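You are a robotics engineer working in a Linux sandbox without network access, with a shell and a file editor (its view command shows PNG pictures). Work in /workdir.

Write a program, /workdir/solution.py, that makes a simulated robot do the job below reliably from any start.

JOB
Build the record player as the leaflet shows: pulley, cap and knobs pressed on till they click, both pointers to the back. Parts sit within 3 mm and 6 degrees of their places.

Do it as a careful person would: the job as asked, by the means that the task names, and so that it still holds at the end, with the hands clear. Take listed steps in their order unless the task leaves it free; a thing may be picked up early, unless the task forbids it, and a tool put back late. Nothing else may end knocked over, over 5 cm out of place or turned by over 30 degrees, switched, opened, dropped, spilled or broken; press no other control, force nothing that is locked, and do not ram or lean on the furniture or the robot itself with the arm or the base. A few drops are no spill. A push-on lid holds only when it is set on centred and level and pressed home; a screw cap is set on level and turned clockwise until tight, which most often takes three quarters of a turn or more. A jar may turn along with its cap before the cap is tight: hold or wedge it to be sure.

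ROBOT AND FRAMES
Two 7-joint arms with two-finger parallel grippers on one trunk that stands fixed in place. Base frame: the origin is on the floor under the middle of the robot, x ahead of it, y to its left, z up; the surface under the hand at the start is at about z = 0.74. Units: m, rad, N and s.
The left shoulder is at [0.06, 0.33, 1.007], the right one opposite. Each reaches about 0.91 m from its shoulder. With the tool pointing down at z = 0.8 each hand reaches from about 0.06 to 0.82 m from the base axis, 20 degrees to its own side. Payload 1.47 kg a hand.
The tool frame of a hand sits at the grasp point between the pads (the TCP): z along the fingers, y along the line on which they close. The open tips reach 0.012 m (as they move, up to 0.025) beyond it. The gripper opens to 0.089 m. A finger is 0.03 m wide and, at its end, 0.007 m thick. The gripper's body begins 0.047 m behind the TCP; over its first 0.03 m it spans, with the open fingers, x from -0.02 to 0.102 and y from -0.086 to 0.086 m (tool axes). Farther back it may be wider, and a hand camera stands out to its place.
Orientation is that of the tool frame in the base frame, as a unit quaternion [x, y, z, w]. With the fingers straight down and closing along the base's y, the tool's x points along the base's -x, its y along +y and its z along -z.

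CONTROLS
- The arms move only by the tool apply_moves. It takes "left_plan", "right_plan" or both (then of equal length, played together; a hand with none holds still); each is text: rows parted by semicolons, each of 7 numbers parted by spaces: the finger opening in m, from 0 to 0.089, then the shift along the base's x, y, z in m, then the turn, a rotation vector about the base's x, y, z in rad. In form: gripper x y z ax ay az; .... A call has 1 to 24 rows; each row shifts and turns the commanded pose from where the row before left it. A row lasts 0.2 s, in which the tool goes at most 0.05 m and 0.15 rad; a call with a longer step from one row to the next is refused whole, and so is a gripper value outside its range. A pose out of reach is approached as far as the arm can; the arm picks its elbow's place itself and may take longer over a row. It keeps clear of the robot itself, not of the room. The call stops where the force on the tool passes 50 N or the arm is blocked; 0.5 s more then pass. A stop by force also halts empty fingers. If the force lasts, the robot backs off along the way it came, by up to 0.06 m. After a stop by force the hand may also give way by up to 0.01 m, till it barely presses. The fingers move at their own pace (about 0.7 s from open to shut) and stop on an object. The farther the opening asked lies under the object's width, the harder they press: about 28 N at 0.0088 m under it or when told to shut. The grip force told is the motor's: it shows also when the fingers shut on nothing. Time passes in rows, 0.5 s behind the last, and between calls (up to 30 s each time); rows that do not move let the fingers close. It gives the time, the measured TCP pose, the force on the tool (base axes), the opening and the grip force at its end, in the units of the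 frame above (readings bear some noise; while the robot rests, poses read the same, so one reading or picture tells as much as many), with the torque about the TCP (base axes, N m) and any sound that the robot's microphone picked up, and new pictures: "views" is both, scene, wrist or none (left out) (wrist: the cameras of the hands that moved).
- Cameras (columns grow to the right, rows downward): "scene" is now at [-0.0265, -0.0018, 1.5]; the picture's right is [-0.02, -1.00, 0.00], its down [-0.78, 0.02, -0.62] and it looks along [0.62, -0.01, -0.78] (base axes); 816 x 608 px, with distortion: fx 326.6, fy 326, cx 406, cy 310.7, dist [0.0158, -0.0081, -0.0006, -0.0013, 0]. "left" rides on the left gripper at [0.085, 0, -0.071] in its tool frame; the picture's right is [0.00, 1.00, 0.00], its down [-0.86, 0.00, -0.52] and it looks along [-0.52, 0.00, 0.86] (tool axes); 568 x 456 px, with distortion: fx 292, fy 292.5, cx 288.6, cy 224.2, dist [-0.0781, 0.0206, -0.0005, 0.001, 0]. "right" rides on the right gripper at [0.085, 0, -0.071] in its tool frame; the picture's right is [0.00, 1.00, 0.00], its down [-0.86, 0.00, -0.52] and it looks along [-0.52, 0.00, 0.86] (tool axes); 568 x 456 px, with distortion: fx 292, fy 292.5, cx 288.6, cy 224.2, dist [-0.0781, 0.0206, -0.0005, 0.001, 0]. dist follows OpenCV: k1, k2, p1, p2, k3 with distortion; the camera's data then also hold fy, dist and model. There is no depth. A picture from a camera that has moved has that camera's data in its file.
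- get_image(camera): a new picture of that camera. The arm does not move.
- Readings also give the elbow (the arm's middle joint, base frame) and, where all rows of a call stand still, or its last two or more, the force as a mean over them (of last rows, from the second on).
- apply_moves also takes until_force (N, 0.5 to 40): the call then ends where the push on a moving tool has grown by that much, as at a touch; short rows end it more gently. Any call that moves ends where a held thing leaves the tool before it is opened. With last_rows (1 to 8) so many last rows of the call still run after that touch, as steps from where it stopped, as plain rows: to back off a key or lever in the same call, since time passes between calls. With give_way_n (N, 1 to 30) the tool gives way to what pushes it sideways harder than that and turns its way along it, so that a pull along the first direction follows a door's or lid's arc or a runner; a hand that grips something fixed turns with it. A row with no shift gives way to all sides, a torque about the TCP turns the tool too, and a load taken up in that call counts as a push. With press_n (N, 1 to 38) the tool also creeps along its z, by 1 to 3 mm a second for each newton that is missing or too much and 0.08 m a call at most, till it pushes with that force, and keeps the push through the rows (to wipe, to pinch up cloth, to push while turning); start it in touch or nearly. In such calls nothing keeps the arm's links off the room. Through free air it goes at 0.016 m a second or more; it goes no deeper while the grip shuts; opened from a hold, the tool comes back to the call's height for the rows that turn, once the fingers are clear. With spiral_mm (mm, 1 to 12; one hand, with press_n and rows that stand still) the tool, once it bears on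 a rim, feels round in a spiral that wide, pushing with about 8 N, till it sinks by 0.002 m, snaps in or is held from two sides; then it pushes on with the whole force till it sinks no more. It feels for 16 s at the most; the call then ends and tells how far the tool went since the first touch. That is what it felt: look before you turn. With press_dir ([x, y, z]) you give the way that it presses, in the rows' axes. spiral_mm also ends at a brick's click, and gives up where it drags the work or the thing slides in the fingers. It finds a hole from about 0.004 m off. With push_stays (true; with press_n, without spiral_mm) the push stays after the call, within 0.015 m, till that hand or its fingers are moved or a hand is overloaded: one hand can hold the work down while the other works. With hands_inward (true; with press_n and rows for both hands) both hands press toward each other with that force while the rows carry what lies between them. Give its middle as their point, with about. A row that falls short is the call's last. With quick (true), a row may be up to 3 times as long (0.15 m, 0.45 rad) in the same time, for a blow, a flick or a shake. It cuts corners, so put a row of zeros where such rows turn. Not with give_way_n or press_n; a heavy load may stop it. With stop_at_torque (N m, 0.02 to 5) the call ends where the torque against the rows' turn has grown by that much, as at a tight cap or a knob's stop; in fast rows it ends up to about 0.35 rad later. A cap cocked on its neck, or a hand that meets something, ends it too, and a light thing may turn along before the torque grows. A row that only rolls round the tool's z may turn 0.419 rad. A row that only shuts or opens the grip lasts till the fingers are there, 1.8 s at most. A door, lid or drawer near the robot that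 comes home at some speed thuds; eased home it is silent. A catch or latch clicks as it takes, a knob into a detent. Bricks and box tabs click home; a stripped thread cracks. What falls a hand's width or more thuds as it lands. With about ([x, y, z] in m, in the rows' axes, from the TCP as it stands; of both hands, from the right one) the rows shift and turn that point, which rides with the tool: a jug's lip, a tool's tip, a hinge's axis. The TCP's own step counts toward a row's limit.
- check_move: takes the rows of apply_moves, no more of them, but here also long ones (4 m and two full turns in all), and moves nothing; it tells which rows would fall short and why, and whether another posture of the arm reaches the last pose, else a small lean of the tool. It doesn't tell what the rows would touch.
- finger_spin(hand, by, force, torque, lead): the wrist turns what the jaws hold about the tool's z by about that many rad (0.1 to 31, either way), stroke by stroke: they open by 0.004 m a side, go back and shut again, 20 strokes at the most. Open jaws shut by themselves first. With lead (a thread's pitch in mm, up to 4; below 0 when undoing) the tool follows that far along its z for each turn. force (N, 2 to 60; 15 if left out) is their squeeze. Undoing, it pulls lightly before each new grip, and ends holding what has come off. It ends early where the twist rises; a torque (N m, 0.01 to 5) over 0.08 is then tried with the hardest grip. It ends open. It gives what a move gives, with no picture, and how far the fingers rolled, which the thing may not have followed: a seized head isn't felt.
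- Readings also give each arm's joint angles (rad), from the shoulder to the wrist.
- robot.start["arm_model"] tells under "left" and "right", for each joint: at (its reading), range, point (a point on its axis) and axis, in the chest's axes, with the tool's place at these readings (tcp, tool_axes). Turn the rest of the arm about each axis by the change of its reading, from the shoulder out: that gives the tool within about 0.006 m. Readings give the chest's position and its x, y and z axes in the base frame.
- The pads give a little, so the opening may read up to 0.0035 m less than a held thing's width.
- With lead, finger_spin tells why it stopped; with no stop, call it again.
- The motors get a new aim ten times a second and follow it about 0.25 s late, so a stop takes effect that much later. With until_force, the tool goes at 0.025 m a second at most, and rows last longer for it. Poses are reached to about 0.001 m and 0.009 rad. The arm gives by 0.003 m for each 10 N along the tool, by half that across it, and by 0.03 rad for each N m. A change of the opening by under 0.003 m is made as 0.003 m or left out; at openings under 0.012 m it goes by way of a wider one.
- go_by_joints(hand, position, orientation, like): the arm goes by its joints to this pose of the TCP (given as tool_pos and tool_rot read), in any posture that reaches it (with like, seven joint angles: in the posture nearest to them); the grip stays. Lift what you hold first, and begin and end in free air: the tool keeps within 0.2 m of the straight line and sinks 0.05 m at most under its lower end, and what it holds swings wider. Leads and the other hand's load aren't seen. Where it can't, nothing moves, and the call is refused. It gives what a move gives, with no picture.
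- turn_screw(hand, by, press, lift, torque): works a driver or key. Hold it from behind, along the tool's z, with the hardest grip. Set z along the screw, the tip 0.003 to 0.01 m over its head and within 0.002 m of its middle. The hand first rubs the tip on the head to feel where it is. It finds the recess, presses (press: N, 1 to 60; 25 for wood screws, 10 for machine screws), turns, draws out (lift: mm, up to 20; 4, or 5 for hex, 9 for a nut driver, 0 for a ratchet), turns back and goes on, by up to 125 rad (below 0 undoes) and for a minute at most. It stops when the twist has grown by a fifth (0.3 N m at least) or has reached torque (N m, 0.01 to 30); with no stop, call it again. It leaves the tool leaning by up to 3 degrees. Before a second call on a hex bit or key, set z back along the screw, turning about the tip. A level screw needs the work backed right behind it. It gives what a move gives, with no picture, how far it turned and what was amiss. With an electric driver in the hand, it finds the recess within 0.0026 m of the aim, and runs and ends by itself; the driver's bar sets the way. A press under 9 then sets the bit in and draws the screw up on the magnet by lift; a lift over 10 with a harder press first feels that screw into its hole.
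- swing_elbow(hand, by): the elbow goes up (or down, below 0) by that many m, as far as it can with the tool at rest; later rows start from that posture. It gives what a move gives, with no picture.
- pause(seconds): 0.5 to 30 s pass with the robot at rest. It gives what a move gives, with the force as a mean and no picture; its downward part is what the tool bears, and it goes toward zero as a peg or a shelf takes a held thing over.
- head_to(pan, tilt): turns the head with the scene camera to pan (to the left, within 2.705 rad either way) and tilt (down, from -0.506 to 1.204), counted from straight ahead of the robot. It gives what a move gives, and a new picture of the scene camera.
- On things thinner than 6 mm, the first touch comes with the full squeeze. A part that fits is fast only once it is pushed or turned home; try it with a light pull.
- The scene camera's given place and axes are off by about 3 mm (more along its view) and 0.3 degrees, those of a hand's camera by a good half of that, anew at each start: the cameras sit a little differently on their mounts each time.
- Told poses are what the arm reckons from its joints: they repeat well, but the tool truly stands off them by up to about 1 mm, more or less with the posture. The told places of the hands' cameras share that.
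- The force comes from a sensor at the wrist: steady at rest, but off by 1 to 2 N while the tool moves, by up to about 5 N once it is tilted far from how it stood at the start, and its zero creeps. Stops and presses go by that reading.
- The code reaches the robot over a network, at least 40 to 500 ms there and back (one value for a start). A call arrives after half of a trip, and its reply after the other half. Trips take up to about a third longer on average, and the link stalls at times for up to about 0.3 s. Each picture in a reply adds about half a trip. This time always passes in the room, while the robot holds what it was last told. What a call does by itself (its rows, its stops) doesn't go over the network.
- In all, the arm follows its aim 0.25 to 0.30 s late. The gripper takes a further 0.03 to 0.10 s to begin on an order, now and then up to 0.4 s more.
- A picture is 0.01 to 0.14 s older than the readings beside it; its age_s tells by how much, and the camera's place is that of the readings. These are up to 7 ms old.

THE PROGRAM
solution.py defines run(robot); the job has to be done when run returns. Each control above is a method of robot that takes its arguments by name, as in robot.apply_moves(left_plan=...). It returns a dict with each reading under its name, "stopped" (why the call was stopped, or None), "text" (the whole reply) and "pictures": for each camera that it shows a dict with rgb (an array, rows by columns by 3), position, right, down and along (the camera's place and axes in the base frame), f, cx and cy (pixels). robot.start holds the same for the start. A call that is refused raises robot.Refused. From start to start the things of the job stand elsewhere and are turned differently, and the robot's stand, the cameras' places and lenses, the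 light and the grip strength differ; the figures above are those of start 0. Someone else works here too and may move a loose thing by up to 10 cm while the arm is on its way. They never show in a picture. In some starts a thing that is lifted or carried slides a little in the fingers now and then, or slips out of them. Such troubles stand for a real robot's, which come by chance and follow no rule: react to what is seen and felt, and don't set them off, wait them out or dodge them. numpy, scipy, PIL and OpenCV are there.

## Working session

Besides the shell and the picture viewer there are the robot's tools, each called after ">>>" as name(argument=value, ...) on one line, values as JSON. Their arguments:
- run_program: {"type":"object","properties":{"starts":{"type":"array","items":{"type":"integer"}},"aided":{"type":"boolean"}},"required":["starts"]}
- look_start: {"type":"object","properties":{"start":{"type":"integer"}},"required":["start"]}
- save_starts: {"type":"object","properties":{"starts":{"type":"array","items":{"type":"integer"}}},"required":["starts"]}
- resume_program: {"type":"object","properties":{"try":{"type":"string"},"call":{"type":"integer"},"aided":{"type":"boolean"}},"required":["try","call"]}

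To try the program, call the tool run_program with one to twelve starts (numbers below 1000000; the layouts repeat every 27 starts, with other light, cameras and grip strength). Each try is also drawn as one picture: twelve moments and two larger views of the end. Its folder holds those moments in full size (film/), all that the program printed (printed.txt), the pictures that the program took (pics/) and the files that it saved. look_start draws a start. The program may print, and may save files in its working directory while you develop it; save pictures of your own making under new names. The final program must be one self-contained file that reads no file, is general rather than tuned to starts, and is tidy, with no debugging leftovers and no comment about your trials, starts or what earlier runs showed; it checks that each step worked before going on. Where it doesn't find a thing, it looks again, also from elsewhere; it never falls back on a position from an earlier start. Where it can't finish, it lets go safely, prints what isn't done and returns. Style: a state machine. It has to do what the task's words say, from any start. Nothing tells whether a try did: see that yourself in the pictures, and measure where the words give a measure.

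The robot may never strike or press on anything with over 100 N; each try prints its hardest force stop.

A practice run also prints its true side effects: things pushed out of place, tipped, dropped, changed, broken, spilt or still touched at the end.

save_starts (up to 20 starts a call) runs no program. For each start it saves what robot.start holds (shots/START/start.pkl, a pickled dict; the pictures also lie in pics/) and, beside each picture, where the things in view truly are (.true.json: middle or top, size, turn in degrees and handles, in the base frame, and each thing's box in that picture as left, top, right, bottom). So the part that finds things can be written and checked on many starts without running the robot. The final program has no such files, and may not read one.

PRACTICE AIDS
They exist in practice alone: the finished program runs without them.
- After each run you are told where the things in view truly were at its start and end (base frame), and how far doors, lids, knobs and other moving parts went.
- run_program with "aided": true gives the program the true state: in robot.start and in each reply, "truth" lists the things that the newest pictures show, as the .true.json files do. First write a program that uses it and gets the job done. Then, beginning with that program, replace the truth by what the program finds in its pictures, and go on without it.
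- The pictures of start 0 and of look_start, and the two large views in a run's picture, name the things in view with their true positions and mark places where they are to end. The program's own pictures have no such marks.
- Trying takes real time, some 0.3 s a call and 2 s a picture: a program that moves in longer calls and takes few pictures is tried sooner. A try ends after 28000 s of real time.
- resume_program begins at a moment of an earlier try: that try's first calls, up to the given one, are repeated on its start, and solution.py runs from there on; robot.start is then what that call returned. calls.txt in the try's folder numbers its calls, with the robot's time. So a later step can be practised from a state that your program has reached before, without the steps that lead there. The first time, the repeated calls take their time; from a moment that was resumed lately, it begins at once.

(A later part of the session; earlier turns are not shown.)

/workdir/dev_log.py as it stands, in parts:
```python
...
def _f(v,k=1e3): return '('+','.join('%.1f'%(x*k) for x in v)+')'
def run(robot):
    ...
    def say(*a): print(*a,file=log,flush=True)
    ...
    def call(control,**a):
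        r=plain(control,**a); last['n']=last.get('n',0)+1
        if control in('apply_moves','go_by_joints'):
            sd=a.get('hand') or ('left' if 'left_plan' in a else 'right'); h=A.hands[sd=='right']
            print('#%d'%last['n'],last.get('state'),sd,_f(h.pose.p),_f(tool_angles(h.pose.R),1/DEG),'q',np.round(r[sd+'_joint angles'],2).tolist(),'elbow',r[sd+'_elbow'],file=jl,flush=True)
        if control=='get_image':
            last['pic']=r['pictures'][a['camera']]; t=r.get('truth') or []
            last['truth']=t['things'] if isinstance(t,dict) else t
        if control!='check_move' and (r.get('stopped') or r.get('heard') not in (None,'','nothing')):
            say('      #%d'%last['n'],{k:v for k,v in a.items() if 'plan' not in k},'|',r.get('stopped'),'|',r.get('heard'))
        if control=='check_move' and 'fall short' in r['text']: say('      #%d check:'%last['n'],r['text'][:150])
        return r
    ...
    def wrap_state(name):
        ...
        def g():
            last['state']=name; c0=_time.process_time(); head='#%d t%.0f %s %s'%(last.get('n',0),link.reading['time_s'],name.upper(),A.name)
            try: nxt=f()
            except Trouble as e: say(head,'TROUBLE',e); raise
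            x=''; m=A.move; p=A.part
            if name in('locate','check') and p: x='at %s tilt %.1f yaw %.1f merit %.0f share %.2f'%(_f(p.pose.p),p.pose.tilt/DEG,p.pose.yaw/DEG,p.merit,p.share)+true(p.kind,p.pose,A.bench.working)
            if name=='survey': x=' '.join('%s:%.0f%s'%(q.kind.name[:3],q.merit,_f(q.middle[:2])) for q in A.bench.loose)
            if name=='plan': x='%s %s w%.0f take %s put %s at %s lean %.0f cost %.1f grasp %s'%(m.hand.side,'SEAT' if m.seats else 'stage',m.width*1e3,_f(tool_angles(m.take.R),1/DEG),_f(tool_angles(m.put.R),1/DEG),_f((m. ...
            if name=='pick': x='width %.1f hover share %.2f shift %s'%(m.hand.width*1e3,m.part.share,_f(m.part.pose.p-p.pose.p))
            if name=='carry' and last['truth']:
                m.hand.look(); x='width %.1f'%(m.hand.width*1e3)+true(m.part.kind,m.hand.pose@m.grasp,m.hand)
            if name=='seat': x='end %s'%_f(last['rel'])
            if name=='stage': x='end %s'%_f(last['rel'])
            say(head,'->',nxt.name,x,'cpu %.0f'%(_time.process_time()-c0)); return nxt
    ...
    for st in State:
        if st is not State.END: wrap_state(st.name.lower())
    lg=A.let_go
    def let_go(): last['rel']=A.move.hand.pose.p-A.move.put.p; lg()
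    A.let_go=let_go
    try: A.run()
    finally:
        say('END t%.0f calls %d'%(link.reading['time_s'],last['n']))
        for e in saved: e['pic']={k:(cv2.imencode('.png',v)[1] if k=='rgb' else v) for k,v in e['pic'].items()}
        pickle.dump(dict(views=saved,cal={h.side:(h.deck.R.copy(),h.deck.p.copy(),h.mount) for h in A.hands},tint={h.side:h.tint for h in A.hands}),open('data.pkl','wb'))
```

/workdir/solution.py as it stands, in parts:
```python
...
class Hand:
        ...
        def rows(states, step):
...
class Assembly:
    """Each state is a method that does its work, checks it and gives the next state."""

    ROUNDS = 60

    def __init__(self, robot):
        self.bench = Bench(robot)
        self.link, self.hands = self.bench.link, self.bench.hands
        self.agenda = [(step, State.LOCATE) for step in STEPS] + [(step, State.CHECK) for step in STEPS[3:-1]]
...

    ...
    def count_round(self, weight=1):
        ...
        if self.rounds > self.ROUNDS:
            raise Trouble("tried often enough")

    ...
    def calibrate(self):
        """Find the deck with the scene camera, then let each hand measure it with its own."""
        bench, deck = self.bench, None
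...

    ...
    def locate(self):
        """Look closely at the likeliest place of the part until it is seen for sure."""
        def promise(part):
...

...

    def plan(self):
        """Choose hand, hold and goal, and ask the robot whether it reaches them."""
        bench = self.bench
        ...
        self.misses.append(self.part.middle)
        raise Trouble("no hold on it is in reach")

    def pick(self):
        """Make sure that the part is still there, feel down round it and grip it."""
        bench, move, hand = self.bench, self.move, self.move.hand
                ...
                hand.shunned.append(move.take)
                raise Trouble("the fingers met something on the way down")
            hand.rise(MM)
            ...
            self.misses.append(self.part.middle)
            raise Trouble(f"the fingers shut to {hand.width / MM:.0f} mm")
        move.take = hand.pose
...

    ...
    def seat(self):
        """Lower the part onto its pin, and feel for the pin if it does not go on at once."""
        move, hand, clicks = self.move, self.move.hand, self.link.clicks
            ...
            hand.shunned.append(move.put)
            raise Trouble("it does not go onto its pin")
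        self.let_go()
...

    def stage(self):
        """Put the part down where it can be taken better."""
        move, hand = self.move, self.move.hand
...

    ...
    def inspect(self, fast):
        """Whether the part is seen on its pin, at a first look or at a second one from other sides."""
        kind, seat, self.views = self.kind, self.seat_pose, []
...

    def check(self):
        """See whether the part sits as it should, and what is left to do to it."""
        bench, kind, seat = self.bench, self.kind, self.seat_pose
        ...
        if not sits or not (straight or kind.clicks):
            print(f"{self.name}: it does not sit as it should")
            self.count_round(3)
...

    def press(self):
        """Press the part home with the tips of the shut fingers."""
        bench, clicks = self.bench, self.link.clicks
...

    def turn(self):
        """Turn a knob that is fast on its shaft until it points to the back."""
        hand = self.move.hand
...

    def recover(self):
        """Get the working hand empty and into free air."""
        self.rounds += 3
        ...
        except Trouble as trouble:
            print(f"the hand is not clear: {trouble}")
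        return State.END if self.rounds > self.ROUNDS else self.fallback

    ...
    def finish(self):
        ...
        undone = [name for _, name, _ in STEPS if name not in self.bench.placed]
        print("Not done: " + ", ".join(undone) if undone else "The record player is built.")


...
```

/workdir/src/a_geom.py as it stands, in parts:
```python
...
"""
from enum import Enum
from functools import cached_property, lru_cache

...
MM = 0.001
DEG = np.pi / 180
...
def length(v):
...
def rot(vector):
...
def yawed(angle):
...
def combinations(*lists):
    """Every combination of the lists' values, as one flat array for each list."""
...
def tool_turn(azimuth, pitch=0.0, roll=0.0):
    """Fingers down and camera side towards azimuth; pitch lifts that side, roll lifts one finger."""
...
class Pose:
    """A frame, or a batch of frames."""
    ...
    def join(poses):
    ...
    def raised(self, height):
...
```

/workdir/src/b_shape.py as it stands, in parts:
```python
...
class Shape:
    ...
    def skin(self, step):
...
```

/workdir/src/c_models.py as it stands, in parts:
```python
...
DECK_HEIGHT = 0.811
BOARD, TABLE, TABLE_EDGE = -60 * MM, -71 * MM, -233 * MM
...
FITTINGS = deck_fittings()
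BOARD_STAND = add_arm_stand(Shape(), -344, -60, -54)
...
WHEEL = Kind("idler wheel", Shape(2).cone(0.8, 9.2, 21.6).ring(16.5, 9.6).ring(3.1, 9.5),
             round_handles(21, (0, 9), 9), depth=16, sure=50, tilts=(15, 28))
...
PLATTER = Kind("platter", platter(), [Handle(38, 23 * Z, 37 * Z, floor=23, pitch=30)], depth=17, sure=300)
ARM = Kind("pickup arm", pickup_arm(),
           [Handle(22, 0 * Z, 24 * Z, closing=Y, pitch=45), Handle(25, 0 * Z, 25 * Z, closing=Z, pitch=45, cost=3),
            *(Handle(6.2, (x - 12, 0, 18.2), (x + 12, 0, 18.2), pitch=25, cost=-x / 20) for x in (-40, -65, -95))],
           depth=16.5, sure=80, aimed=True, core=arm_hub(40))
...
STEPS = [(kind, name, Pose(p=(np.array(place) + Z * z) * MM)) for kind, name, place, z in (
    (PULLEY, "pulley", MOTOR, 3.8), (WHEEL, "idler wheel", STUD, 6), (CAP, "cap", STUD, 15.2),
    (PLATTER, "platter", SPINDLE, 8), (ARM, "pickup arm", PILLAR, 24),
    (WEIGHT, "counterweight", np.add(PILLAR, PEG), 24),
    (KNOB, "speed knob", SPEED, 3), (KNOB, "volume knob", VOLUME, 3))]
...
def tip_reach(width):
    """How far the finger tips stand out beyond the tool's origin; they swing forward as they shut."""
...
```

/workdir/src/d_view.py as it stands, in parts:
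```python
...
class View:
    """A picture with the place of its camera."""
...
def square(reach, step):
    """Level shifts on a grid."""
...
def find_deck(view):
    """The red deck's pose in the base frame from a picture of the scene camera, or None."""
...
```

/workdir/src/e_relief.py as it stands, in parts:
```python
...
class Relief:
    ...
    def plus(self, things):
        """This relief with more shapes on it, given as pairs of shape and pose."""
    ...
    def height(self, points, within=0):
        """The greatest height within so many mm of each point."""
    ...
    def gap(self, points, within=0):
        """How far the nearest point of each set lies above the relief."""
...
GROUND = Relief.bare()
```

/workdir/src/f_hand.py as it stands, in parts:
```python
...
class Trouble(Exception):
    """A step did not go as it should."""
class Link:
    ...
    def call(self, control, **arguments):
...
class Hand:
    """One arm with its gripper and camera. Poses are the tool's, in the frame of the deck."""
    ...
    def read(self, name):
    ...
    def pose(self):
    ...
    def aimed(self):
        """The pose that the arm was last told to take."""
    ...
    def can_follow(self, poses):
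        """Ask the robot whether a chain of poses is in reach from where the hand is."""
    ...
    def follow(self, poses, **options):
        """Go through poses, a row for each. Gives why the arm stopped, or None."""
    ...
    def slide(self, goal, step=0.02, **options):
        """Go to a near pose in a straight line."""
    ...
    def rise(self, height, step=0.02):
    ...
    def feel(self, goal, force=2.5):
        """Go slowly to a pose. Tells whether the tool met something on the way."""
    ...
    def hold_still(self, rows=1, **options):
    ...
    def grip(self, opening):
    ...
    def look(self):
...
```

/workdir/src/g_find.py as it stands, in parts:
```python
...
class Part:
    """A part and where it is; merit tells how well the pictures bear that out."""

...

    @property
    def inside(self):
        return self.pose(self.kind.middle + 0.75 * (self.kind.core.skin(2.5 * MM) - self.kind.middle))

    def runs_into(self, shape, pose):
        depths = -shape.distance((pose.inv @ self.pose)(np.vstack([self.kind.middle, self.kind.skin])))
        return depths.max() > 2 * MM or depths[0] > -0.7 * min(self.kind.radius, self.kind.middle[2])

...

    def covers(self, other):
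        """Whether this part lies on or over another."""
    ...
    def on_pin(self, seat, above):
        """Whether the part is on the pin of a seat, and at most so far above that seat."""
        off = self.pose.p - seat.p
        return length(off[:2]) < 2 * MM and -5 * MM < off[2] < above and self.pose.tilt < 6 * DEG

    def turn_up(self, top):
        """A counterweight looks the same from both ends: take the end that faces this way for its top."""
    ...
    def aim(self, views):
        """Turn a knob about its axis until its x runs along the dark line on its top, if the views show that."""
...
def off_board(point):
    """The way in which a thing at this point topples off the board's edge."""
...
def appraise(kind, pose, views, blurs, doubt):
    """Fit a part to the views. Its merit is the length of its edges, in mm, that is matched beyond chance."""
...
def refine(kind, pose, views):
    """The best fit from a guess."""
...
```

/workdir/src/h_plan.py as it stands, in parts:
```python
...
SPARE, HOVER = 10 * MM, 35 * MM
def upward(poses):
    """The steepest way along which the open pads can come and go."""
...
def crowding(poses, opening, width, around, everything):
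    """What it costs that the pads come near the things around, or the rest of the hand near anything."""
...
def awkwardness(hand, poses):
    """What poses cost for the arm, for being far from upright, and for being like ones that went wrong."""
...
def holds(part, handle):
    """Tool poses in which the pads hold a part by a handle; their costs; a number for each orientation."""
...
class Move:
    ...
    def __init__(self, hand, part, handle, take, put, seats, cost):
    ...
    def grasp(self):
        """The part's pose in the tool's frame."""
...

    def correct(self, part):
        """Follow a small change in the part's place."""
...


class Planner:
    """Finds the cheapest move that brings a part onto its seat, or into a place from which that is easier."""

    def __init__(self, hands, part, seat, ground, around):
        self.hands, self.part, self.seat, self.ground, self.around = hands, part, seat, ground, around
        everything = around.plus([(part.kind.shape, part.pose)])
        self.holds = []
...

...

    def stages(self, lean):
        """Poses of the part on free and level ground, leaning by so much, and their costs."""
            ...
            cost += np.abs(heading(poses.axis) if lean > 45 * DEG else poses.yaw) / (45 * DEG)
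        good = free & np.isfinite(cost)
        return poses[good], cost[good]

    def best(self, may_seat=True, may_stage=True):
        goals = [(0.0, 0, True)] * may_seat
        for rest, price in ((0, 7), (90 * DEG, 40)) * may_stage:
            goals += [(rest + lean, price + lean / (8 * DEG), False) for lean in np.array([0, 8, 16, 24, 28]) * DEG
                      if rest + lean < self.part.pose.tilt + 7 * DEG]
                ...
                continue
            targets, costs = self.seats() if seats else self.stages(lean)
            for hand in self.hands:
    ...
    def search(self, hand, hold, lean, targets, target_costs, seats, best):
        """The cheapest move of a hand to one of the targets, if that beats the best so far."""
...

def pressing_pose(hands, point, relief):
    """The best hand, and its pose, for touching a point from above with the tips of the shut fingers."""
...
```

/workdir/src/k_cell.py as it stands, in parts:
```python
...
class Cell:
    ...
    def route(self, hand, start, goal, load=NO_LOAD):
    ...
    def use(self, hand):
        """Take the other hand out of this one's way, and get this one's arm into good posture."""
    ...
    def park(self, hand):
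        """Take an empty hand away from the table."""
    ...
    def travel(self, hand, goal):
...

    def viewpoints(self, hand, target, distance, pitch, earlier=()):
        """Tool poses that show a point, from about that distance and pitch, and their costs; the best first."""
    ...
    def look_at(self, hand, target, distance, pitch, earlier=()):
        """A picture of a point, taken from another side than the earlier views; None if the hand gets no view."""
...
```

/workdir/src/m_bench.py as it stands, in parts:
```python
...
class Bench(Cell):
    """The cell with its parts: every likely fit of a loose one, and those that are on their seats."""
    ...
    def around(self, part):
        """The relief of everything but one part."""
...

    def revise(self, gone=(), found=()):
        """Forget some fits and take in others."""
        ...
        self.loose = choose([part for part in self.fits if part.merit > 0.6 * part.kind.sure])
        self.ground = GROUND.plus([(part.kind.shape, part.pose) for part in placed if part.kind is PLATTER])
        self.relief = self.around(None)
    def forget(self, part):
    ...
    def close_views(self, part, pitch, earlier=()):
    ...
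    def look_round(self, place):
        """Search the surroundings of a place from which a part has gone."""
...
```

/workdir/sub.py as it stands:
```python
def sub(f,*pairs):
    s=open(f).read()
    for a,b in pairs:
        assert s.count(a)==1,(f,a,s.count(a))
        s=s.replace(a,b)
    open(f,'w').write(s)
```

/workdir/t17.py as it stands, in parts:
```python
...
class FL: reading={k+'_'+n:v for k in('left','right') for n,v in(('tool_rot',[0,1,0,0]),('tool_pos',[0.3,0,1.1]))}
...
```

```bash
cd /workdir; cat > t25.py <<'E'
from t17 import *
rng=np.random.default_rng(int(sys.argv[1])); H=[Hand(FL,k) for k in('left','right')]
fixed=GROUND.plus([(FITTINGS,Pose()),(BOARD_STAND,Pose())]); t00=time.time()
while time.time()-t00<float(sys.argv[2]):
    i=rng.choice([0,1,2,4,5,6,7]); kind,name,seat=STEPS[i]
    D=Pose(p=(rng.choice([0.477,0.577,0.627,0.677]),rng.choice([-0.025,0.075,0.175]),0.811))
    for h in H: h.deck=D
    placed=[Part(k,s) for k,_,s in STEPS[:i]]; around=fixed.plus([(p.kind.shape,p.pose) for p in placed])
    ground=GROUND.plus([(p.kind.shape,p.pose) for p in placed if p.kind is PLATTER])
    for _ in range(200):
        xy=np.array([rng.uniform(-0.16,0.11),rng.uniform(-0.19,0.19)])
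        tilt=rng.choice([0,90,90,180])*DEG*(kind not in(WHEEL,ARM)); R=yawed(rng.uniform(0,7))@rot(tilt*Y)
        if kind is ARM: R=R@rot(rng.choice([0,0,90,-90,180])*DEG*X)
        po=Pose(R,np.r_[xy,0]-R@kind.middle); pts=po(kind.skin); lv=ground.height(np.r_[xy,0]); po=po.raised(lv-pts[:,2].min()); pts=po(kind.skin)
        if around.gap(pts)>-1e-4 and np.ptp(ground.height(pts))<0.003: break
    else: continue
    part=Part(kind,po); m=Planner(H,part,seat,ground,around).best()
    near=min(r for r in (1,3,5,10,20,30,45,60,999) if r==999 or around.gap(pts,r)<-0.004)
    print(name[:3],round(tilt/DEG),'lv',round(lv*1e3),'at',(xy*1e3).round().astype(int).tolist(),'near',near,'NONE' if m is None else 'cost %.0f'%m.cost,flush=True)
E
(OMP_NUM_THREADS=1 python3 t25.py 0 400 > v/p0.txt 2>&1 &  OMP_NUM_THREADS=1 python3 t25.py 1 400 > v/p1.txt 2>&1; wait); cat v/p0.txt v/p1.txt > v/p.txt; wc -l v/p.txt; grep -c NONE v/p.txt; grep NONE v/p.txt | sort | head -70
```

```text
519 v/p.txt
49
cap 0 lv 0 at [-5, 109] near 3 NONE
cap 180 lv -60 at [-121, 41] near 5 NONE
cap 180 lv -60 at [-135, -127] near 20 NONE
cap 180 lv -60 at [-138, -82] near 30 NONE
cap 180 lv -60 at [-140, -61] near 30 NONE
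cap 180 lv -60 at [-149, 11] near 45 NONE
cap 180 lv 0 at [-69, -53] near 10 NONE
cap 180 lv 0 at [25, 103] near 10 NONE
cap 90 lv -60 at [-123, -71] near 5 NONE
cap 90 lv -60 at [-124, 28] near 10 NONE
cap 90 lv -60 at [3, 155] near 10 NONE
cap 90 lv -60 at [38, -150] near 3 NONE
cap 90 lv -60 at [48, 150] near 3 NONE
cap 90 lv -60 at [81, -155] near 10 NONE
cap 90 lv 0 at [70, -122] near 3 NONE
cou 180 lv -60 at [-124, 9] near 5 NONE
cou 180 lv -60 at [-130, -91] near 10 NONE
cou 180 lv -60 at [-138, 133] near 20 NONE
cou 180 lv 0 at [-37, -78] near 3 NONE
cou 90 lv -60 at [-126, -16] near 3 NONE
cou 90 lv -60 at [-7, 155] near 3 NONE
cou 90 lv -60 at [90, 162] near 10 NONE
pic 0 lv -60 at [-128, 2] near 10 NONE
pic 0 lv -60 at [83, 161] near 10 NONE
pul 180 lv -60 at [-18, 162] near 20 NONE
pul 90 lv -60 at [-122, 114] near 3 NONE
pul 90 lv -60 at [-125, 9] near 5 NONE
pul 90 lv -60 at [-34, -154] near 10 NONE
pul 90 lv -60 at [32, 164] near 20 NONE
pul 90 lv -60 at [40, 162] near 20 NONE
spe 180 lv -60 at [-129, 47] near 10 NONE
spe 180 lv -60 at [-136, 10] near 20 NONE
spe 180 lv -60 at [17, 157] near 10 NONE
spe 180 lv 0 at [-14, -76] near 10 NONE
spe 180 lv 0 at [62, 120] near 10 NONE
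spe 90 lv -60 at [-5, 158] near 5 NONE
spe 90 lv -60 at [33, 157] near 3 NONE
spe 90 lv -60 at [8, -158] near 5 NONE
spe 90 lv 0 at [-25, -77] near 10 NONE
spe 90 lv 0 at [-57, -45] near 3 NONE
vol 180 lv -60 at [-126, 44] near 10 NONE
vol 180 lv -60 at [-138, -35] near 20 NONE
vol 180 lv -60 at [31, 153] near 3 NONE
vol 180 lv 0 at [-94, 34] near 5 NONE
vol 180 lv 0 at [-96, 53] near 10 NONE
vol 90 lv -60 at [-15, 160] near 10 NONE
vol 90 lv 0 at [-52, -78] near 5 NONE
vol 90 lv 0 at [-54, -54] near 10 NONE
vol 90 lv 0 at [-58, -81] near 3 NONE
```

```bash
cd /workdir; python3 - <<'E'
from sub import sub
s=open('src/h_plan.py').read()
a=s.index('def pressing_pose(')
s=s[:a]+'''def touching(hands, point, relief, shift=np.zeros(3)):
    """The best hand and its pose for touching a point from above with shut fingers, with room for a shift; or None."""
    azimuth, pitch, roll, aside = combinations(np.arange(0, 360, 10) * DEG, np.arange(-20, 41, 5) * DEG,
                                               np.arange(-20, 21, 10) * DEG, np.array([-13, -7, 0, 7, 13]) * MM)
    turns = tool_turn(azimuth, pitch, roll)
    tips = np.c_[aside, 5 * MM * np.sign(roll), np.full(len(aside), tip_reach(0.0))]
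    lowest_edge = (pitch == 0) | (aside * np.sign(pitch) < -10 * MM)
    poses = Pose(turns, point - (turns @ tips[..., None])[..., 0])[lowest_edge]
    costs = length(tips[lowest_edge, :2]) / (6 * MM)
    for way in {(0, 0, 0), tuple(shift / 2), tuple(shift)}:
        moved = poses.moved(way)
        costs = costs + crowding(moved, 0.0, 0.0, relief, relief) + [awkwardness(hand, moved) for hand in hands]
    side, best = np.unravel_index(costs.argmin(), costs.shape)
    return (hands[side], poses[best]) if np.isfinite(costs.min()) else None


def ways_out(part, ground, around):
    """Level shifts that bring a part into more open ground, the best first."""
    points = part.pose(part.kind.skin)
    turn, distance = combinations(np.arange(0, 360, 30) * DEG, (20 * MM, 45 * MM))
    shifts = np.r_[[np.zeros(3)], yawed(turn)[:, :, 0] * distance[:, None]]
    gaps = around.gap(points + np.linspace(0.2, 1, 5)[:, None, None, None] * shifts[:, None]).min(0)
    ends = part.middle + shifts
    clear = ((gaps > min(gaps[0], 0) - 1.5 * MM) & (ends[:, 0] > TABLE_EDGE + 45 * MM)
             & (ground.height(ends + square(8 * MM, 8 * MM)[:, None]).min(0) > ground.height(part.middle) - 15 * MM))
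    room = sum(around.gap(points + shifts[:, None], within) > -4 * MM for within in (5, 10, 15, 20, 40))
    return [shifts[k] for k in np.argsort(-room + length(shifts), kind="stable") if clear[k] and k]
'''
open('src/h_plan.py','w').write(s)
sub('src/h_plan.py',
('''    def __init__(self, hands, part, seat, ground, around):
        self.hands, self.part, self.seat, self.ground, self.around = hands, part, seat, ground, around
''','''    def __init__(self, hands, part, seat, ground, around):
        self.hands, self.part, self.seat, self.ground, self.around = hands, part, seat, ground, around
'''),
('''    def stages(self, lean):''','''    def stages(self, lean, ceiling):'''),
("good = free & np.isfinite(cost)","good = free & np.isfinite(cost) & (places[spot, 2] < ceiling)"),
('''    def best(self, may_seat=True, may_stage=True):
        goals = [(0.0, 0, True)] * may_seat
        for rest, price in ((0, 7), (90 * DEG, 40)) * may_stage:''','''    def best(self, may_seat=True, may_stage=True):
        """The cheapest move, or None. A part that may not go on yet is kept off the deck."""
        goals = [(0.0, 0, True)] * may_seat
        for rest, price in ((0, 7), (90 * DEG, 40), (180 * DEG, 70)) * may_stage:'''),
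("self.stages(lean)","self.stages(lean, np.inf if may_seat else BOARD / 2)"))
E
python3 - <<'E'
import os; os.chdir('/workdir')
from lib import *
for pitch,roll in ((0.3,0),(0,0.3)):
    print(tool_turn(0.5,pitch,roll)[2])
E
cat > t26.py <<'E'
from t17 import *
rng=np.random.default_rng(int(sys.argv[1])); H=[Hand(FL,k) for k in('left','right')]
fixed=GROUND.plus([(FITTINGS,Pose()),(BOARD_STAND,Pose())]); t00=time.time()
while time.time()-t00<float(sys.argv[2]):
    i=rng.choice([0,1,2,4,5,6,7]); kind,name,seat=STEPS[i]
    D=Pose(p=(rng.choice([0.477,0.577,0.627,0.677]),rng.choice([-0.025,0.075,0.175]),0.811))
    for h in H: h.deck=D
    placed=[Part(k,s) for k,_,s in STEPS[:i]]; around=fixed.plus([(p.kind.shape,p.pose) for p in placed])
    ground=GROUND.plus([(p.kind.shape,p.pose) for p in placed if p.kind is PLATTER])
    for _ in range(400):
        xy=np.array([rng.uniform(-0.16,0.11),rng.uniform(-0.19,0.19)])
        tilt=rng.choice([0,90,90,180])*DEG*(kind not in(WHEEL,ARM)); R=yawed(rng.uniform(0,7))@rot(tilt*Y)
        if kind is ARM: R=R@rot(rng.choice([0,0,90,-90,180])*DEG*X)
        po=Pose(R,np.r_[xy,0]-R@kind.middle); pts=po(kind.skin); lv=ground.height(np.r_[xy,0]); po=po.raised(lv-pts[:,2].min()); pts=po(kind.skin)
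        if around.gap(pts)>-1e-4 and np.ptp(ground.height(pts))<0.003 and around.gap(pts,20)<-0.004: break
    else: continue
    part=Part(kind,po); txt=''
    for k in range(3):
        m=Planner(H,part,seat,ground,around).best()
        if m: txt+=' cost %.0f'%m.cost; break
        pts=part.pose(kind.skin); top=pts[pts[:,2]>pts[:,2].max()-0.5*MM].mean(0); W=ways_out(part,ground,around)
        for sh in W[:6]:
            t=touching(H,top,around,sh)
            if t: txt+=' drag %s'%(sh[:2]*1e3).round(); part=Part(kind,part.pose.moved(sh)); break
        else: txt+=' NONE ways %d'%len(W); break
    else: txt+=' NONE'
    print(name[:3],round(tilt/DEG),'deck',D.p[:2],'lv',round(lv*1e3),'at',(xy*1e3).round().astype(int).tolist(),txt,flush=True)
E
(OMP_NUM_THREADS=1 python3 t26.py 0 300 > v/p0.txt 2>&1 &  OMP_NUM_THREADS=1 python3 t26.py 1 300 > v/p1.txt 2>&1; wait); cat v/p0.txt v/p1.txt > v/p.txt; wc -l v/p.txt; grep -c drag v/p.txt; grep -c NONE v/p.txt; grep -E "NONE|Error" v/p.txt | sort | head -40
```

```text
[ 0.2955  0.     -0.9553]
[-0.     -0.2955 -0.9553]
422 v/p.txt
33
4
cou 90 deck [0.577 0.075] lv 0 at [-26, -64]  drag [-20.   0.] drag [20.  0.] drag [-20.   0.] NONE
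spe 90 deck [0.627 0.075] lv 0 at [-28, -67]  drag [-20.   0.] drag [20.  0.] drag [-20.   0.] NONE
vol 90 deck [0.577 0.175] lv 0 at [-52, -78]  drag [17. 10.] drag [20.  0.] drag [20.  0.] NONE
vol 90 deck [0.577 0.175] lv 0 at [-9, -80]  drag [17. 10.] drag [20.  0.] drag [20.  0.] NONE
```

```bash
cd /workdir; cat > slides.py <<'E'
import re,glob,sys
for f in sorted(glob.glob('runs/%s*/log.txt'%sys.argv[1])):
    L=open(f).read().split('\n')
    for i,l in enumerate(L):
        m=re.search(r'CARRY .*true-off \(([^)]*)\) tilt (\d+)',l)
        if m:
            v=[float(x) for x in m[1].split(',')]
            if max(abs(v[0]),abs(v[1]))>1.7 or (abs(v[2])>2.2 and '138' not in f) or ('SEAT' in l and int(m[2])>2):
                print(f[9:-8],l[:110]); 
                for k in L[i+1:i+8]:
                    if re.search(r'^#\d+ t\d+ (SEAT|CHECK|STAGE)',k): print('      ',k[:150])
E
python3 slides.py 022; grep -h "spiral" runs/022_start1*/log.txt | sed -e 's/.*spiral_mm.: 4} //' | cut -c1-90 | sort | uniq -c; grep -h " SEAT .*->" runs/022_start1*/log.txt | grep -v PLAN | wc -l
```

```text
start138 #289 t468 CARRY idler wheel -> SEAT width 42.8 true-off (-2.5,1.0,-4.3) tilt 1 yaw 45.0 cpu 0
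       #292 t472 SEAT idler wheel -> CHECK end (2.0,-1.5,1.0) cpu 0
       #297 t481 CHECK idler wheel -> LOCATE at (-23.6,83.4,5.4) tilt 1.3 yaw -0.0 merit 126 share 0.68 true-off (-1.3,-0.0,-3.7) tilt 0 yaw 45.0 cpu 1
start138 #455 t710 CARRY cap -> STAGE width 13.6 true-off (2.2,0.4,-2.5) tilt 114 yaw -55.0 cpu 0
       #459 t718 STAGE cap -> LOCATE end (-0.2,-0.8,-1.3) cpu 0
start138 #547 t862 CARRY cap -> STAGE width 13.1 true-off (1.1,-2.3,-3.0) tilt 24 yaw 154.0 cpu 0
       #550 t868 STAGE cap -> LOCATE end (0.4,0.0,0.1) cpu 0
start138 #573 t911 CARRY cap -> SEAT width 13.6 true-off (-2.3,0.2,-3.2) tilt 1 yaw 151.0 cpu 0
       #576 t915 SEAT cap -> CHECK end (1.8,-1.8,1.0) cpu 0
       #581 t922 CHECK cap -> LOCATE at (-24.0,84.7,15.2) tilt 0.0 yaw 0.0 merit 22 share 0.00 true-off (-2.8,0.8,10.7) tilt 1 yaw 151.0 cpu 0
start138 #636 t1017 CARRY pickup arm -> SEAT width 22.1 true-off (-1.0,0.3,-2.8) tilt 3 yaw -91.0 cpu 0
       #639 t1022 SEAT pickup arm -> CHECK end (-0.5,0.5,1.0) cpu 0
       #642 t1027 CHECK pickup arm -> LOCATE at (65.7,-99.8,24.0) tilt 0.3 yaw -0.5 merit 293 share 0.70 true-off (-0.2,-0.4,-0.1) tilt 0 yaw -90.0 cpu 2
start140 #153 t268 CARRY idler wheel -> SEAT width 43.2 true-off (-0.5,-1.2,-3.1) tilt 0 yaw -32.0 cpu 0
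       #156 t273 SEAT idler wheel -> CHECK end (-0.6,0.4,0.5) cpu 0
       #159 t278 CHECK idler wheel -> LOCATE at (-23.8,84.6,7.3) tilt 1.9 yaw -0.0 merit 183 share 0.87 true-off (-0.6,-0.8,-4.3) tilt 0 yaw -32.0 cpu 1
start141 #166 t301 CARRY cap -> SEAT width 13.9 true-off (0.1,0.4,2.9) tilt 0 yaw 81.0 cpu 0
       #169 t305 SEAT cap -> CHECK end (0.4,0.3,-1.5) cpu 0
       #172 t310 CHECK cap -> PRESS at (-23.6,84.7,16.9) tilt 1.0 yaw -0.0 merit 51 share 0.71 true-off (0.6,0.4,-0.9) tilt 0 yaw 81.0 cpu 1
       #183 t327 CHECK cap -> LOCATE at (-24.0,84.7,15.2) tilt 0.0 yaw 0.0 merit 22 share 0.00 true-off (1.0,0.4,0.8) tilt 0 yaw 81.0 cpu 0
start141 #331 t558 CARRY counterweight -> SEAT width 22.1 true-off (0.5,-0.5,-0.5) tilt 179 yaw 159.0 cpu 0
       #334 t564 SEAT counterweight -> CHECK end (-0.5,-0.1,0.6) cpu 0
       #337 t569 CHECK counterweight -> LOCATE at (95.1,-101.3,30.3) tilt 4.4 yaw -0.0 merit 79 share 0.87 true-off (1.0,1.1,2.9) tilt 180 yaw 159.0 cpu 1
start142 #212 t374 CARRY idler wheel -> SEAT width 44.0 true-off (0.1,0.9,0.2) tilt 179 yaw 91.0 cpu 0
       #215 t379 SEAT idler wheel -> CHECK end (-0.5,0.0,2.4) cpu 0
       #220 t394 CHECK idler wheel -> LOCATE at (-24.0,84.5,6.6) tilt 0.5 yaw -0.0 merit 197 share 0.89 true-off (0.3,0.9,-1.4) tilt 180 yaw 91.0 cpu 1
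start144 #121 t224 CARRY pulley -> SEAT width 12.9 true-off (2.0,-0.6,0.7) tilt 0 yaw 114.0 cpu 0
       #124 t230 SEAT pulley -> CHECK end (-1.3,1.8,1.0) cpu 0
       #129 t239 CHECK pulley -> PRESS at (5.7,92.2,6.9) tilt 1.5 yaw 0.0 merit 64 share 0.57 true-off (0.0,0.4,-2.1) tilt 0 yaw 113.0 cpu 1
start144 #233 t435 CARRY platter -> SEAT width 37.2 true-off (0.6,-0.0,-4.6) tilt 1 yaw -30.0 cpu 0
       #236 t440 SEAT platter -> CHECK end (-0.2,1.2,3.6) cpu 0
       #241 t464 CHECK platter -> LOCATE at (5.2,35.2,9.8) tilt 0.1 yaw -0.1 merit 785 share 0.79 true-off (0.6,-0.4,-1.9) tilt 0 yaw -31.0 cpu 1
start144 #265 t507 CARRY pickup arm -> SEAT width 22.0 true-off (-0.4,0.8,-4.0) tilt 4 yaw -91.0 cpu 0
       #268 t514 SEAT pickup arm -> CHECK end (-0.6,-0.1,0.8) cpu 0
       #273 t522 CHECK pickup arm -> LOCATE at (65.7,-99.7,24.7) tilt 0.3 yaw -0.3 merit 298 share 0.71 true-off (0.3,-0.8,-0.7) tilt 0 yaw -90.0 cpu 1
start146 #81 t176 CARRY pulley -> STAGE width 12.8 true-off (-0.3,0.6,-2.3) tilt 17 yaw -125.0 cpu 0
       #85 t188 STAGE pulley -> LOCATE end (-0.2,-1.1,3.4) cpu 0
     17 | stopped in row 6 (left hand): it sank and bears again, or is held from two sides; the co
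     11 | stopped in row 6 (right hand): it sank and bears again, or is held from two sides; the c
84
```

```bash
cd /workdir; cat > src/z_main.py <<'E'


# ------------------------------------------------------- the state machine

State = Enum("State", "CALIBRATE SURVEY LOCATE PLAN CLEAR DRAG PICK CARRY SEAT STAGE CHECK PRESS TURN RECOVER END")


class Assembly:
    """Each state is a method that does its work, checks it and gives the next state.

    A step goes LOCATE, PLAN, PICK, CARRY, SEAT, CHECK, and PRESS if the part is to click. A part
    that cannot go straight onto its pin is first stood up (STAGE), freed of another (CLEAR) or
    pulled into the open (DRAG). At the end what does not click, and the first knob, is checked again.
    """

    ROUNDS = 100

    def __init__(self, robot):
        self.bench = Bench(robot)
        self.link, self.hands = self.bench.link, self.bench.hands
        self.agenda = [(step, State.LOCATE) for step in STEPS] + [(step, State.CHECK) for step in STEPS[3:-1]]
        self.clicked, self.surveys = set(), 0
        self.part = self.move = self.holding = None
        self.begin((None, "deck", None), State.CALIBRATE)

    def run(self):
        state = State.CALIBRATE
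        while state is not State.END:
            try:
                state = getattr(self, state.name.lower())()
            except Trouble as trouble:
                print(f"{self.name}: {trouble}")
                state = State.RECOVER
        self.finish()

    def begin(self, step, state):
        self.kind, self.name, self.seat_pose = step
        self.fallback, self.top, self.misses, self.views = state, np.zeros(3), [], []
        self.rounds = self.presses = self.turns = 0
        for hand in self.hands:
            hand.shunned = []
        self.bench.placed.pop(self.name, None)
        return state

    def count_round(self, weight=1):
        self.rounds += weight
        if self.rounds > self.ROUNDS:
            raise Trouble("tried often enough")

    def calibrate(self):
        """Find the deck with the scene camera, then let each hand measure it with its own."""
        bench, deck = self.bench, None
        self.count_round(12)
        for hand in self.hands:
            hand.deck = Pose(p=(2, 0, DECK_HEIGHT))
            bench.park(hand)
        for pan, tilt in ((0, 0.9), (0.35, 1.0), (-0.35, 1.0), (0, 0.7)):
            deck = deck or find_deck(View(self.link.call("head_to", pan=pan, tilt=tilt)["pictures"]["scene"]))
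        if deck is None:
            raise Trouble("it is not in sight")
        for hand in self.hands:
            hand.deck, hand.mount = deck, np.zeros(6)
        for hand, spot in zip(self.hands, ((-0.025, 0.075, 0.01), (-0.02, -0.06, 0.01))):
            views = []
            for distance, pitch in ((0.22, 20), (0.15, -10), (0.15, 30), (0.15, -10)):
                view = bench.look_at(hand, spot, distance + 0.8 * MM * self.rounds, pitch * DEG, views)
                views += [view] if view else []
                if view and len(views) == 1:
                    calibrate(hand, views)
            if len(views) < 3 or min(calibrate(hand, views)) < 0.42 - 0.001 * self.rounds:
                raise Trouble(f"the {hand.side} camera does not make out its fittings")
            self.hands[1].deck = hand.deck
        self.begin(*self.agenda.pop(0))
        return State.SURVEY

    def survey(self):
        self.count_round(20)
        self.surveys += 1
        self.bench.survey(self.surveys - 1)
        return State.LOCATE

    def missed(self, part):
        return sum(length(part.middle - place) < 0.03 for place in self.misses)

    def locate(self):
        """Look closely at the likeliest place of the part until it is seen for sure."""
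        def promise(part):
            return part.merit * 0.4 ** self.missed(part) * (1 if part in bench.loose else 0.5)

        bench, self.fallback = self.bench, State.LOCATE
        self.count_round()
        lead = max((part for part in bench.fits if part.kind is self.kind), key=promise, default=None)
        if lead is None or promise(lead) < 0.25 * self.kind.sure:
            self.misses = []
            return State.SURVEY
        self.views = bench.close_views(lead, -10 * DEG, self.views if self.missed(lead) else ())
        found = bench.search(self.views, bench.near(lead.middle, 0.05), 6)
        found = [part for part in found if part.kind is self.kind and part in bench.loose]
        bar = self.kind.sure * max(0.9 ** (self.missed(lead) + self.surveys - 1), 0.65)
        self.part = max(found, key=promise, default=None)
        if self.part and self.part.merit > bar:
            self.part.aim(self.views)
            self.part.turn_up(3 * self.top + Z + off_board(self.part.middle))
            return State.PLAN
        self.misses.append(lead.middle)
        if not found and lead.merit > self.kind.sure:
            bench.look_round(lead.middle)
        return State.LOCATE

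    def plan(self):
        """Choose hand, hold and goal, and ask the robot whether it reaches them."""
        bench, part = self.bench, self.part
        wanted, fast = part.kind is self.kind, self.name in self.clicked
        if not fast and any(other.covers(part) for other in bench.neighbours(part)):
            return State.CLEAR
        seat = self.seat_pose if wanted else next(seat for kind, _, seat in STEPS if kind is part.kind)
        planner = Planner(self.hands, part, seat, bench.ground, bench.around(part))
        for _ in range(12):
            self.move = planner.best(may_seat=wanted, may_stage=not fast)
            if self.move is None:
                break
            if bench.reaches(self.move):
                return State.PICK
        if fast:
            raise Trouble("no hold on it is in reach")
        return State.CLEAR if wanted and bench.neighbours(part) and self.rounds % 2 else State.DRAG

    def clear(self):
        """Turn to a part that is in the way, so as to put it aside first."""
        bench = self.bench
        self.count_round(3)
        other = max(bench.neighbours(self.part), key=lambda other: other.covers(self.part))
        found = bench.search(bench.close_views(other, -10 * DEG), bench.near(other.middle, 0.05), 6)
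        found = [part for part in found if part.kind is other.kind and part in bench.loose]
        if not found:
            return State.LOCATE
        self.part = min(found, key=lambda part: length(part.middle - other.middle))
        return State.PLAN

    def drag(self):
        """Lay the finger tips on a part that cannot be gripped where it lies, and pull it into the open."""
        bench, part = self.bench, self.part
        self.count_round(4)
        around = bench.around(part)
        for shift in ways_out(part, bench.ground, around)[:8]:
            touch = touching(self.hands, part.top, around, shift)
            if touch and bench.touch(*touch):
                hand = touch[0]
                hand.slide(hand.aimed.moved(shift), 3 * MM, press_n=3, press_dir=[0, 0, -1])
                hand.rise(HOVER)
                bench.forget(part)
                self.expect(part.kind, part.pose.moved(0.75 * shift))
                return State.LOCATE
        self.misses.append(part.middle)
        raise Trouble(f"no hand gets at the {part.kind.name}")

    def pick(self):
        """Make sure that the part is still there, feel down round it and grip it."""
        bench, move, hand = self.bench, self.move, self.move.hand
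        hand.grip(move.width + SPARE)
        bench.travel(hand, move.take.moved(HOVER * upward(move.take)))
        part = appraise(self.part.kind, self.part.pose, [hand.look()], (2, 1.5, 1),
                        (0.7 * MM, 0.7 * MM, 0.2 * MM, DEG, DEG, DEG))
        if part.share < 0.45 * self.part.share:
            raise Trouble(f"the {part.kind.name} is no longer where it was")
        move.correct(part)
        if not bench.reaches(move, from_here=True):
            raise Trouble("the arm's posture does not suit the move")
        hand.slide(move.take.moved(0.7 * HOVER * upward(move.take)))
        if hand.feel(move.take):
            if length(hand.pose.p - move.take.p) > 2.5 * MM:
                hand.shunned.append(move.take)
                raise Trouble("the fingers met something on the way down")
            hand.rise(MM)
        bench.forget(self.part)
        self.holding = move
        hand.grip(move.width - 9 * MM)
        move.take = hand.pose
        if not hand.holds(move.width):
            hand.shunned.append(move.take)
            raise Trouble(f"the fingers shut to {hand.width / MM:.0f} mm")
        return State.TURN if self.name in self.clicked else State.CARRY

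    def carry(self):
        bench, move, hand = self.bench, self.move, self.move.hand
        above = move.put.raised(self.kind.depth * move.seats + 8 * MM)
        stopped = hand.rise(HOVER, 0.012) or hand.follow(bench.route(hand, hand.pose, above, move.load))
        if stopped or not hand.holds(move.width):
            raise Trouble(f"carrying failed: {stopped or 'the part has left the fingers'}")
        return State.SEAT if move.seats else State.STAGE

    def seat(self):
        """Lower the part onto its pin, and feel for the pin if it does not go on at once."""
        move, hand, clicks = self.move, self.move.hand, self.link.clicks
        hand.feel(move.put.raised(-4 * MM))
        if hand.holds(move.width) and hand.pose.p[2] - move.put.p[2] > 2.5 * MM:
            hand.press(10, spiral_mm=4)
            hand.rise(2 * MM)
        if self.link.clicks > clicks and self.kind.clicks:
            self.clicked.add(self.name)
        elif hand.pose.p[2] - move.put.p[2] > self.kind.depth - 2 * MM:
            hand.shunned.append(move.put)
            raise Trouble("it does not go onto its pin")
        self.let_go()
        return State.CHECK

    def stage(self):
        """Put the part down where it can be taken better."""
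        move, hand = self.move, self.move.hand
        hand.feel(move.put.raised(-5 * MM), 2)
        if hand.pose.p[2] - move.put.p[2] > 8 * MM:
            hand.shunned.append(move.put)
            raise Trouble("something is in the way where the part was to stand")
        self.let_go()
        self.expect(move.part.kind, move.put @ move.grasp)
        return State.LOCATE

    def expect(self, kind, pose):
        """Take a part to be at a place until pictures tell otherwise."""
        self.bench.revise(found=[Part(kind, pose, 8 * kind.sure, 0.5)])
        self.misses, self.top = [], pose.axis * (kind is self.kind)

    def let_go(self):
        move, hand = self.move, self.move.hand
        hand.grip(move.width + SPARE)
        self.holding = None
        hand.slide(hand.pose.moved(HOVER * upward(hand.pose)), 0.012)

    def inspect(self, fast):
        """Whether the part is seen on its pin, at a first look or at a second one from other sides."""
        kind, seat, self.views = self.kind, self.seat_pose, []
        for pitch in (0, 20):
            self.views += self.bench.close_views(Part(kind, seat), pitch * DEG, self.views)
            lifts = [0] if fast else np.arange(0, kind.depth + 3 * MM, 3 * MM)
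            fits = [refine(kind, seat.raised(lift), self.views) for lift in lifts]
            self.part = max(fits, key=lambda part: part.merit)
            self.part.aim(self.views)
            if self.part.merit > 0.7 * kind.sure and self.part.on_pin(seat, (5.5 if kind.clicks else 2.7) * MM):
                return True
        return False

    def check(self):
        """See whether the part sits as it should, and what is left to do to it."""
        bench, kind, seat = self.bench, self.kind, self.seat_pose
        self.fallback, fast = State.CHECK, self.name in self.clicked
        self.count_round()
        self.part = Part(kind, seat, kind.sure)
        bench.revise(found=[self.part])
        sits = (fast and not kind.aimed) or self.inspect(fast) or fast
        bench.forget(Part(kind, seat))
        straight = not kind.aimed or abs(self.part.pose.yaw) < (2.5 + 0.7 * self.turns) * DEG
        if not sits or not (straight or kind.clicks):
            print(f"{self.name}: it does not sit as it should")
            self.count_round(3)
            self.expect(kind, self.part.pose)
            return State.LOCATE
        if kind.clicks and not fast:
            return State.PRESS
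        if not straight:
            return State.PLAN
        bench.placed[self.name] = Part(kind, seat)
        bench.revise()
        return self.begin(*self.agenda.pop(0)) if self.agenda else State.END

    def press(self):
        """Press the part home with the tips of the shut fingers."""
        bench, clicks = self.bench, self.link.clicks
        self.count_round(10)
        touch = touching(self.hands, self.seat_pose(self.kind.height * Z), bench.relief)
        if not touch or not bench.touch(*touch):
            raise Trouble("no hand gets to press on it")
        hand = touch[0]
        hand.press(min(25 + 6 * self.presses, 38))
        hand.rise(HOVER)
        self.presses += 1
        if self.link.clicks > clicks:
            self.clicked.add(self.name)
        return State.CHECK

    def turn(self):
        """Turn a knob that is fast on its shaft until it points to the back."""
        hand = self.move.hand
        self.count_round(10)
        self.turns += 1
        angles = np.linspace(0, -self.part.pose.yaw, int(abs(self.part.pose.yaw) / 0.1) + 2)[1:]
        hand.follow(self.seat_pose @ Pose(yawed(angles)) @ self.seat_pose.inv @ hand.aimed)
        self.let_go()
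        return State.CHECK

    def recover(self):
        """Get the working hand empty and into free air."""
        self.rounds += 3
        hand, move = self.bench.working, self.holding
        try:
            if move:
                self.put_back(move)
            elif hand:
                hand.rise(HOVER)
        except Trouble as trouble:
            print(f"the hand is not clear: {trouble}")
        return State.END if self.rounds > self.ROUNDS else self.fallback

    def put_back(self, move):
        """Set down what the hand still holds where it came from, or note where it has fallen."""
        hand, kind = move.hand, move.part.kind
        hand.hold_still()
        if hand.holds(move.width) and length(hand.pose.p - move.take.p) > 3 * MM:
            hand.rise(HOVER)
            if not hand.follow(self.bench.route(hand, hand.pose, move.take.raised(HOVER), move.load)):
                hand.feel(move.take.raised(-2 * MM), 2)
        pose = hand.pose @ move.grasp
        self.let_go()
        if self.name not in self.clicked:
            self.expect(kind, pose.raised(-self.bench.ground.gap(pose(kind.skin))))

    def finish(self):
        try:
            if self.bench.working:
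                self.bench.park(self.bench.working)
        except Trouble as trouble:
            print(f"the hand is not clear: {trouble}")
        undone = [name for _, name, _ in STEPS if name not in self.bench.placed]
        print("Not done: " + ", ".join(undone) if undone else "The record player is built.")


def run(robot):
    Assembly(robot).run()
E
python3 - <<'E'
from sub import sub
sub('src/g_find.py',
('''    def runs_into(''','''    @property
    def top(self):
        points = self.pose(self.kind.skin)
        return points[points[:, 2] > points[:, 2].max() - 0.5 * MM].mean(0)

    def runs_into('''),
("self.pose.tilt < 6 * DEG","self.pose.tilt < 8 * DEG"))
sub('src/h_plan.py',
('''    def correct(self, part):''','''    @property
    def load(self):
        return self.grasp(self.part.kind.shape.skin(0.02))

    def correct(self, part):'''))
sub('src/k_cell.py',
('''    def viewpoints(''','''    def reaches(self, move, from_here=False):
        """Ask the robot whether it can make a move. The hand shuns poses that it cannot get to."""
        hand = move.hand
        if not from_here:
            self.use(hand)
        path = Pose.join([self.route(hand, hand.pose, move.take.raised(HOVER))] * (not from_here) + [move.take])
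        for goal, poses in ((move.take, path), (move.put, Pose.join([path, self.route(hand, move.take, move.put)]))):
            if not hand.can_follow(poses):
                hand.shunned.append(goal)
                return False
        return True

    def touch(self, hand, pose):
        """Feel down with shut fingers for something at a pose. Tells whether they rest on it."""
        self.use(hand)
        if hand.can_follow(Pose.join([self.route(hand, hand.pose, pose.raised(12 * MM)), pose])):
            hand.grip(0.0)
            self.travel(hand, pose.raised(12 * MM))
            if hand.feel(pose.raised(-4 * MM)):
                return True
            hand.rise(HOVER)
        hand.shunned.append(pose)
        return False

    def viewpoints('''))
sub('src/m_bench.py',
('''    def revise(self''','''    def neighbours(self, part):
        """The loose parts near one, the nearest first."""
        gaps = {other: other.distance(part.pose(part.kind.skin)).min() for other in self.loose if other is not part}
        return sorted((other for other in gaps if gaps[other] < 0.035), key=gaps.get)

    def revise(self'''))
E
grep -n "def deck\|hand.deck = \|\.deck =" src/*.py
```

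```text
src/c_models.py:23:def deck_fittings():
src/d_view.py:235:        hand.deck = hand.deck @ rough.raised(-rough.p[2])
src/z_main.py:55:            hand.deck = Pose(p=(2, 0, DECK_HEIGHT))
src/z_main.py:72:            self.hands[1].deck = hand.deck
```

```bash
cd /workdir; python3 - <<'E'
from sub import sub
import re
sub('src/a_geom.py',("from enum import Enum\n","from collections import Counter\nfrom enum import Enum\n"))
sub('src/z_main.py',
("    ROUNDS = 100\n",'''    # How much of its patience with a step it spends on each visit to a state.
    PATIENCE = 120
    EFFORT = {State.CALIBRATE: 20, State.SURVEY: 20, State.LOCATE: 1, State.CLEAR: 3, State.DRAG: 4,
              State.CHECK: 3, State.PRESS: 5, State.TURN: 10, State.RECOVER: 3}
'''),
('''        while state is not State.END:
            try:
                state''','''        while state is not State.END and (self.holding or self.patient):
            self.visits[state] += 1
            try:
                state'''),
('''        self.rounds = self.presses = self.turns = 0
''','''        self.visits = Counter()
'''),
('''    def count_round(self, weight=1):
        self.rounds += weight
        if self.rounds > self.ROUNDS:
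            raise Trouble("tried often enough")
''','''    @property
    def patient(self):
        return sum(effort * self.visits[state] for state, effort in self.EFFORT.items()) < self.PATIENCE
'''),
("bench, deck = self.bench, None\n","bench, deck, attempt = self.bench, None, self.visits[State.CALIBRATE]\n"),
("distance + 0.8 * MM * self.rounds","distance + 0.01 * attempt"),
("0.42 - 0.001 * self.rounds","0.43 - 0.02 * attempt"),
("        return State.CLEAR if wanted and bench.neighbours(part) and self.rounds % 2 else State.DRAG",
"        crowded = wanted and bench.neighbours(part) and self.visits[State.CLEAR] <= self.visits[State.DRAG]\n        return State.CLEAR if crowded else State.DRAG"),
('''        found = bench.search(bench.close_views(other, -10 * DEG), bench.near(other.middle, 0.05), 6)
''','''        self.views = bench.close_views(other, -10 * DEG)
        found = bench.search(self.views, bench.near(other.middle, 0.05), 6)
'''),
('''other.middle))
        return State.PLAN''','''other.middle))
        self.part.aim(self.views)
        return State.PLAN'''),
("press_n=3,","press_n=4,"),
('''        bench.forget(self.part)
        self.holding = move
        hand.grip(move.width - 9 * MM)
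        move.take = hand.pose
        if not hand.holds(move.width):
            hand.shunned.append(move.take)
            raise Trouble(f"the fingers shut to {hand.width / MM:.0f} mm")
''','''        hand.grip(move.width - 9 * MM)
        if not hand.holds(move.width):
            hand.shunned.append(move.take)
            self.misses.append(self.part.middle)
            self.let_go()
            raise Trouble(f"the fingers did not close on the {part.kind.name}")
        bench.forget(self.part)
        self.holding, move.take = move, hand.pose
'''),
("0.7 * self.turns","0.7 * self.visits[State.TURN]"),
('''        hand.press(min(25 + 6 * self.presses, 38))
        hand.rise(HOVER)
        self.presses += 1
        if self.link.clicks > clicks:
            self.clicked.add(self.name)
''','''        hand.press(min(20 + 6 * self.visits[State.PRESS], 38))
        hand.rise(HOVER)
        if self.link.clicks > clicks:
            self.clicked.add(self.name)
        elif self.visits[State.PRESS] > 3:
            print(f"{self.name}: no click was heard, but it goes no further")
            self.clicked.add(self.name)
'''),
("        self.turns += 1\n",""),
("        self.rounds += 3\n",""),
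('''            print(f"the hand is not clear: {trouble}")
        return State.END if self.rounds > self.ROUNDS else self.fallback''','''            print(f"the hand is not clear: {trouble}")
            self.holding = None
        return self.fallback'''))
s=open('src/z_main.py').read()
s=re.sub(r" *self\.count_round\(\d*\)\n","",s)
open('src/z_main.py','w').write(s)
sub('src/m_bench.py',("for part in placed if part.kind is PLATTER])","for part in placed if part.kind in (WHEEL, PLATTER)])"))
sub('dev_log.py',
("            last['pic']=r['pictures'][a['camera']];","            last['pic']=dict(r['pictures'][a['camera']]); last['pic']['rgb']=cv2.imencode('.png',last['pic']['rgb'])[1];"),
("        for e in saved: e['pic']={k:(cv2.imencode('.png',v)[1] if k=='rgb' else v) for k,v in e['pic'].items()}\n",""),
("if name in('locate','check') and p:","if name in('locate','check','clear') and p and nxt.name not in('SURVEY',) and (name!='locate' or nxt.name=='PLAN'):"),
("            if name=='plan': x=","            if name=='plan' and nxt.name=='PICK': x="),
("        r=plain(control,**a);","""        if DROP and control=='apply_moves' and last.get('state')=='carry':
            key=[k for k in a if k.endswith('plan')][0]; rows=a[key].split(';')
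            if len(rows)>6 and last.get('drops',{}).get(A.name,0)<DROP and rng.random()<0.8:
                last.setdefault('drops',{})[A.name]=last.get('drops',{}).get(A.name,0)+1
                k=rng.integers(len(rows)//3,len(rows)); a[key]=';'.join(rows[:k]+['%.4f '%(A.move.width+0.006)+x.split(' ',1)[1] for x in rows[k:k+2]])
                r=dict(plain(control,**a)); r['stopped']='DEV DROP'; last['n']+=1; h=A.move.hand; say('      #%d dev drop at'%last['n'],_f((h.pose@A.move.grasp).p)); return r
        r=plain(control,**a);"""),
("def run(robot):\n","DROP=0\ndef run(robot):\n    rng=np.random.default_rng(int(robot.start['pictures']['scene']['rgb'].sum()))\n"))
E
grep -n "rounds\|presses\|self.turns" src/*.py; cat src/*.py dev_log.py > solution.py; python3 -m pyflakes solution.py 2>/dev/null | head; python3 -c "import solution"
```

```text
(no output)
```

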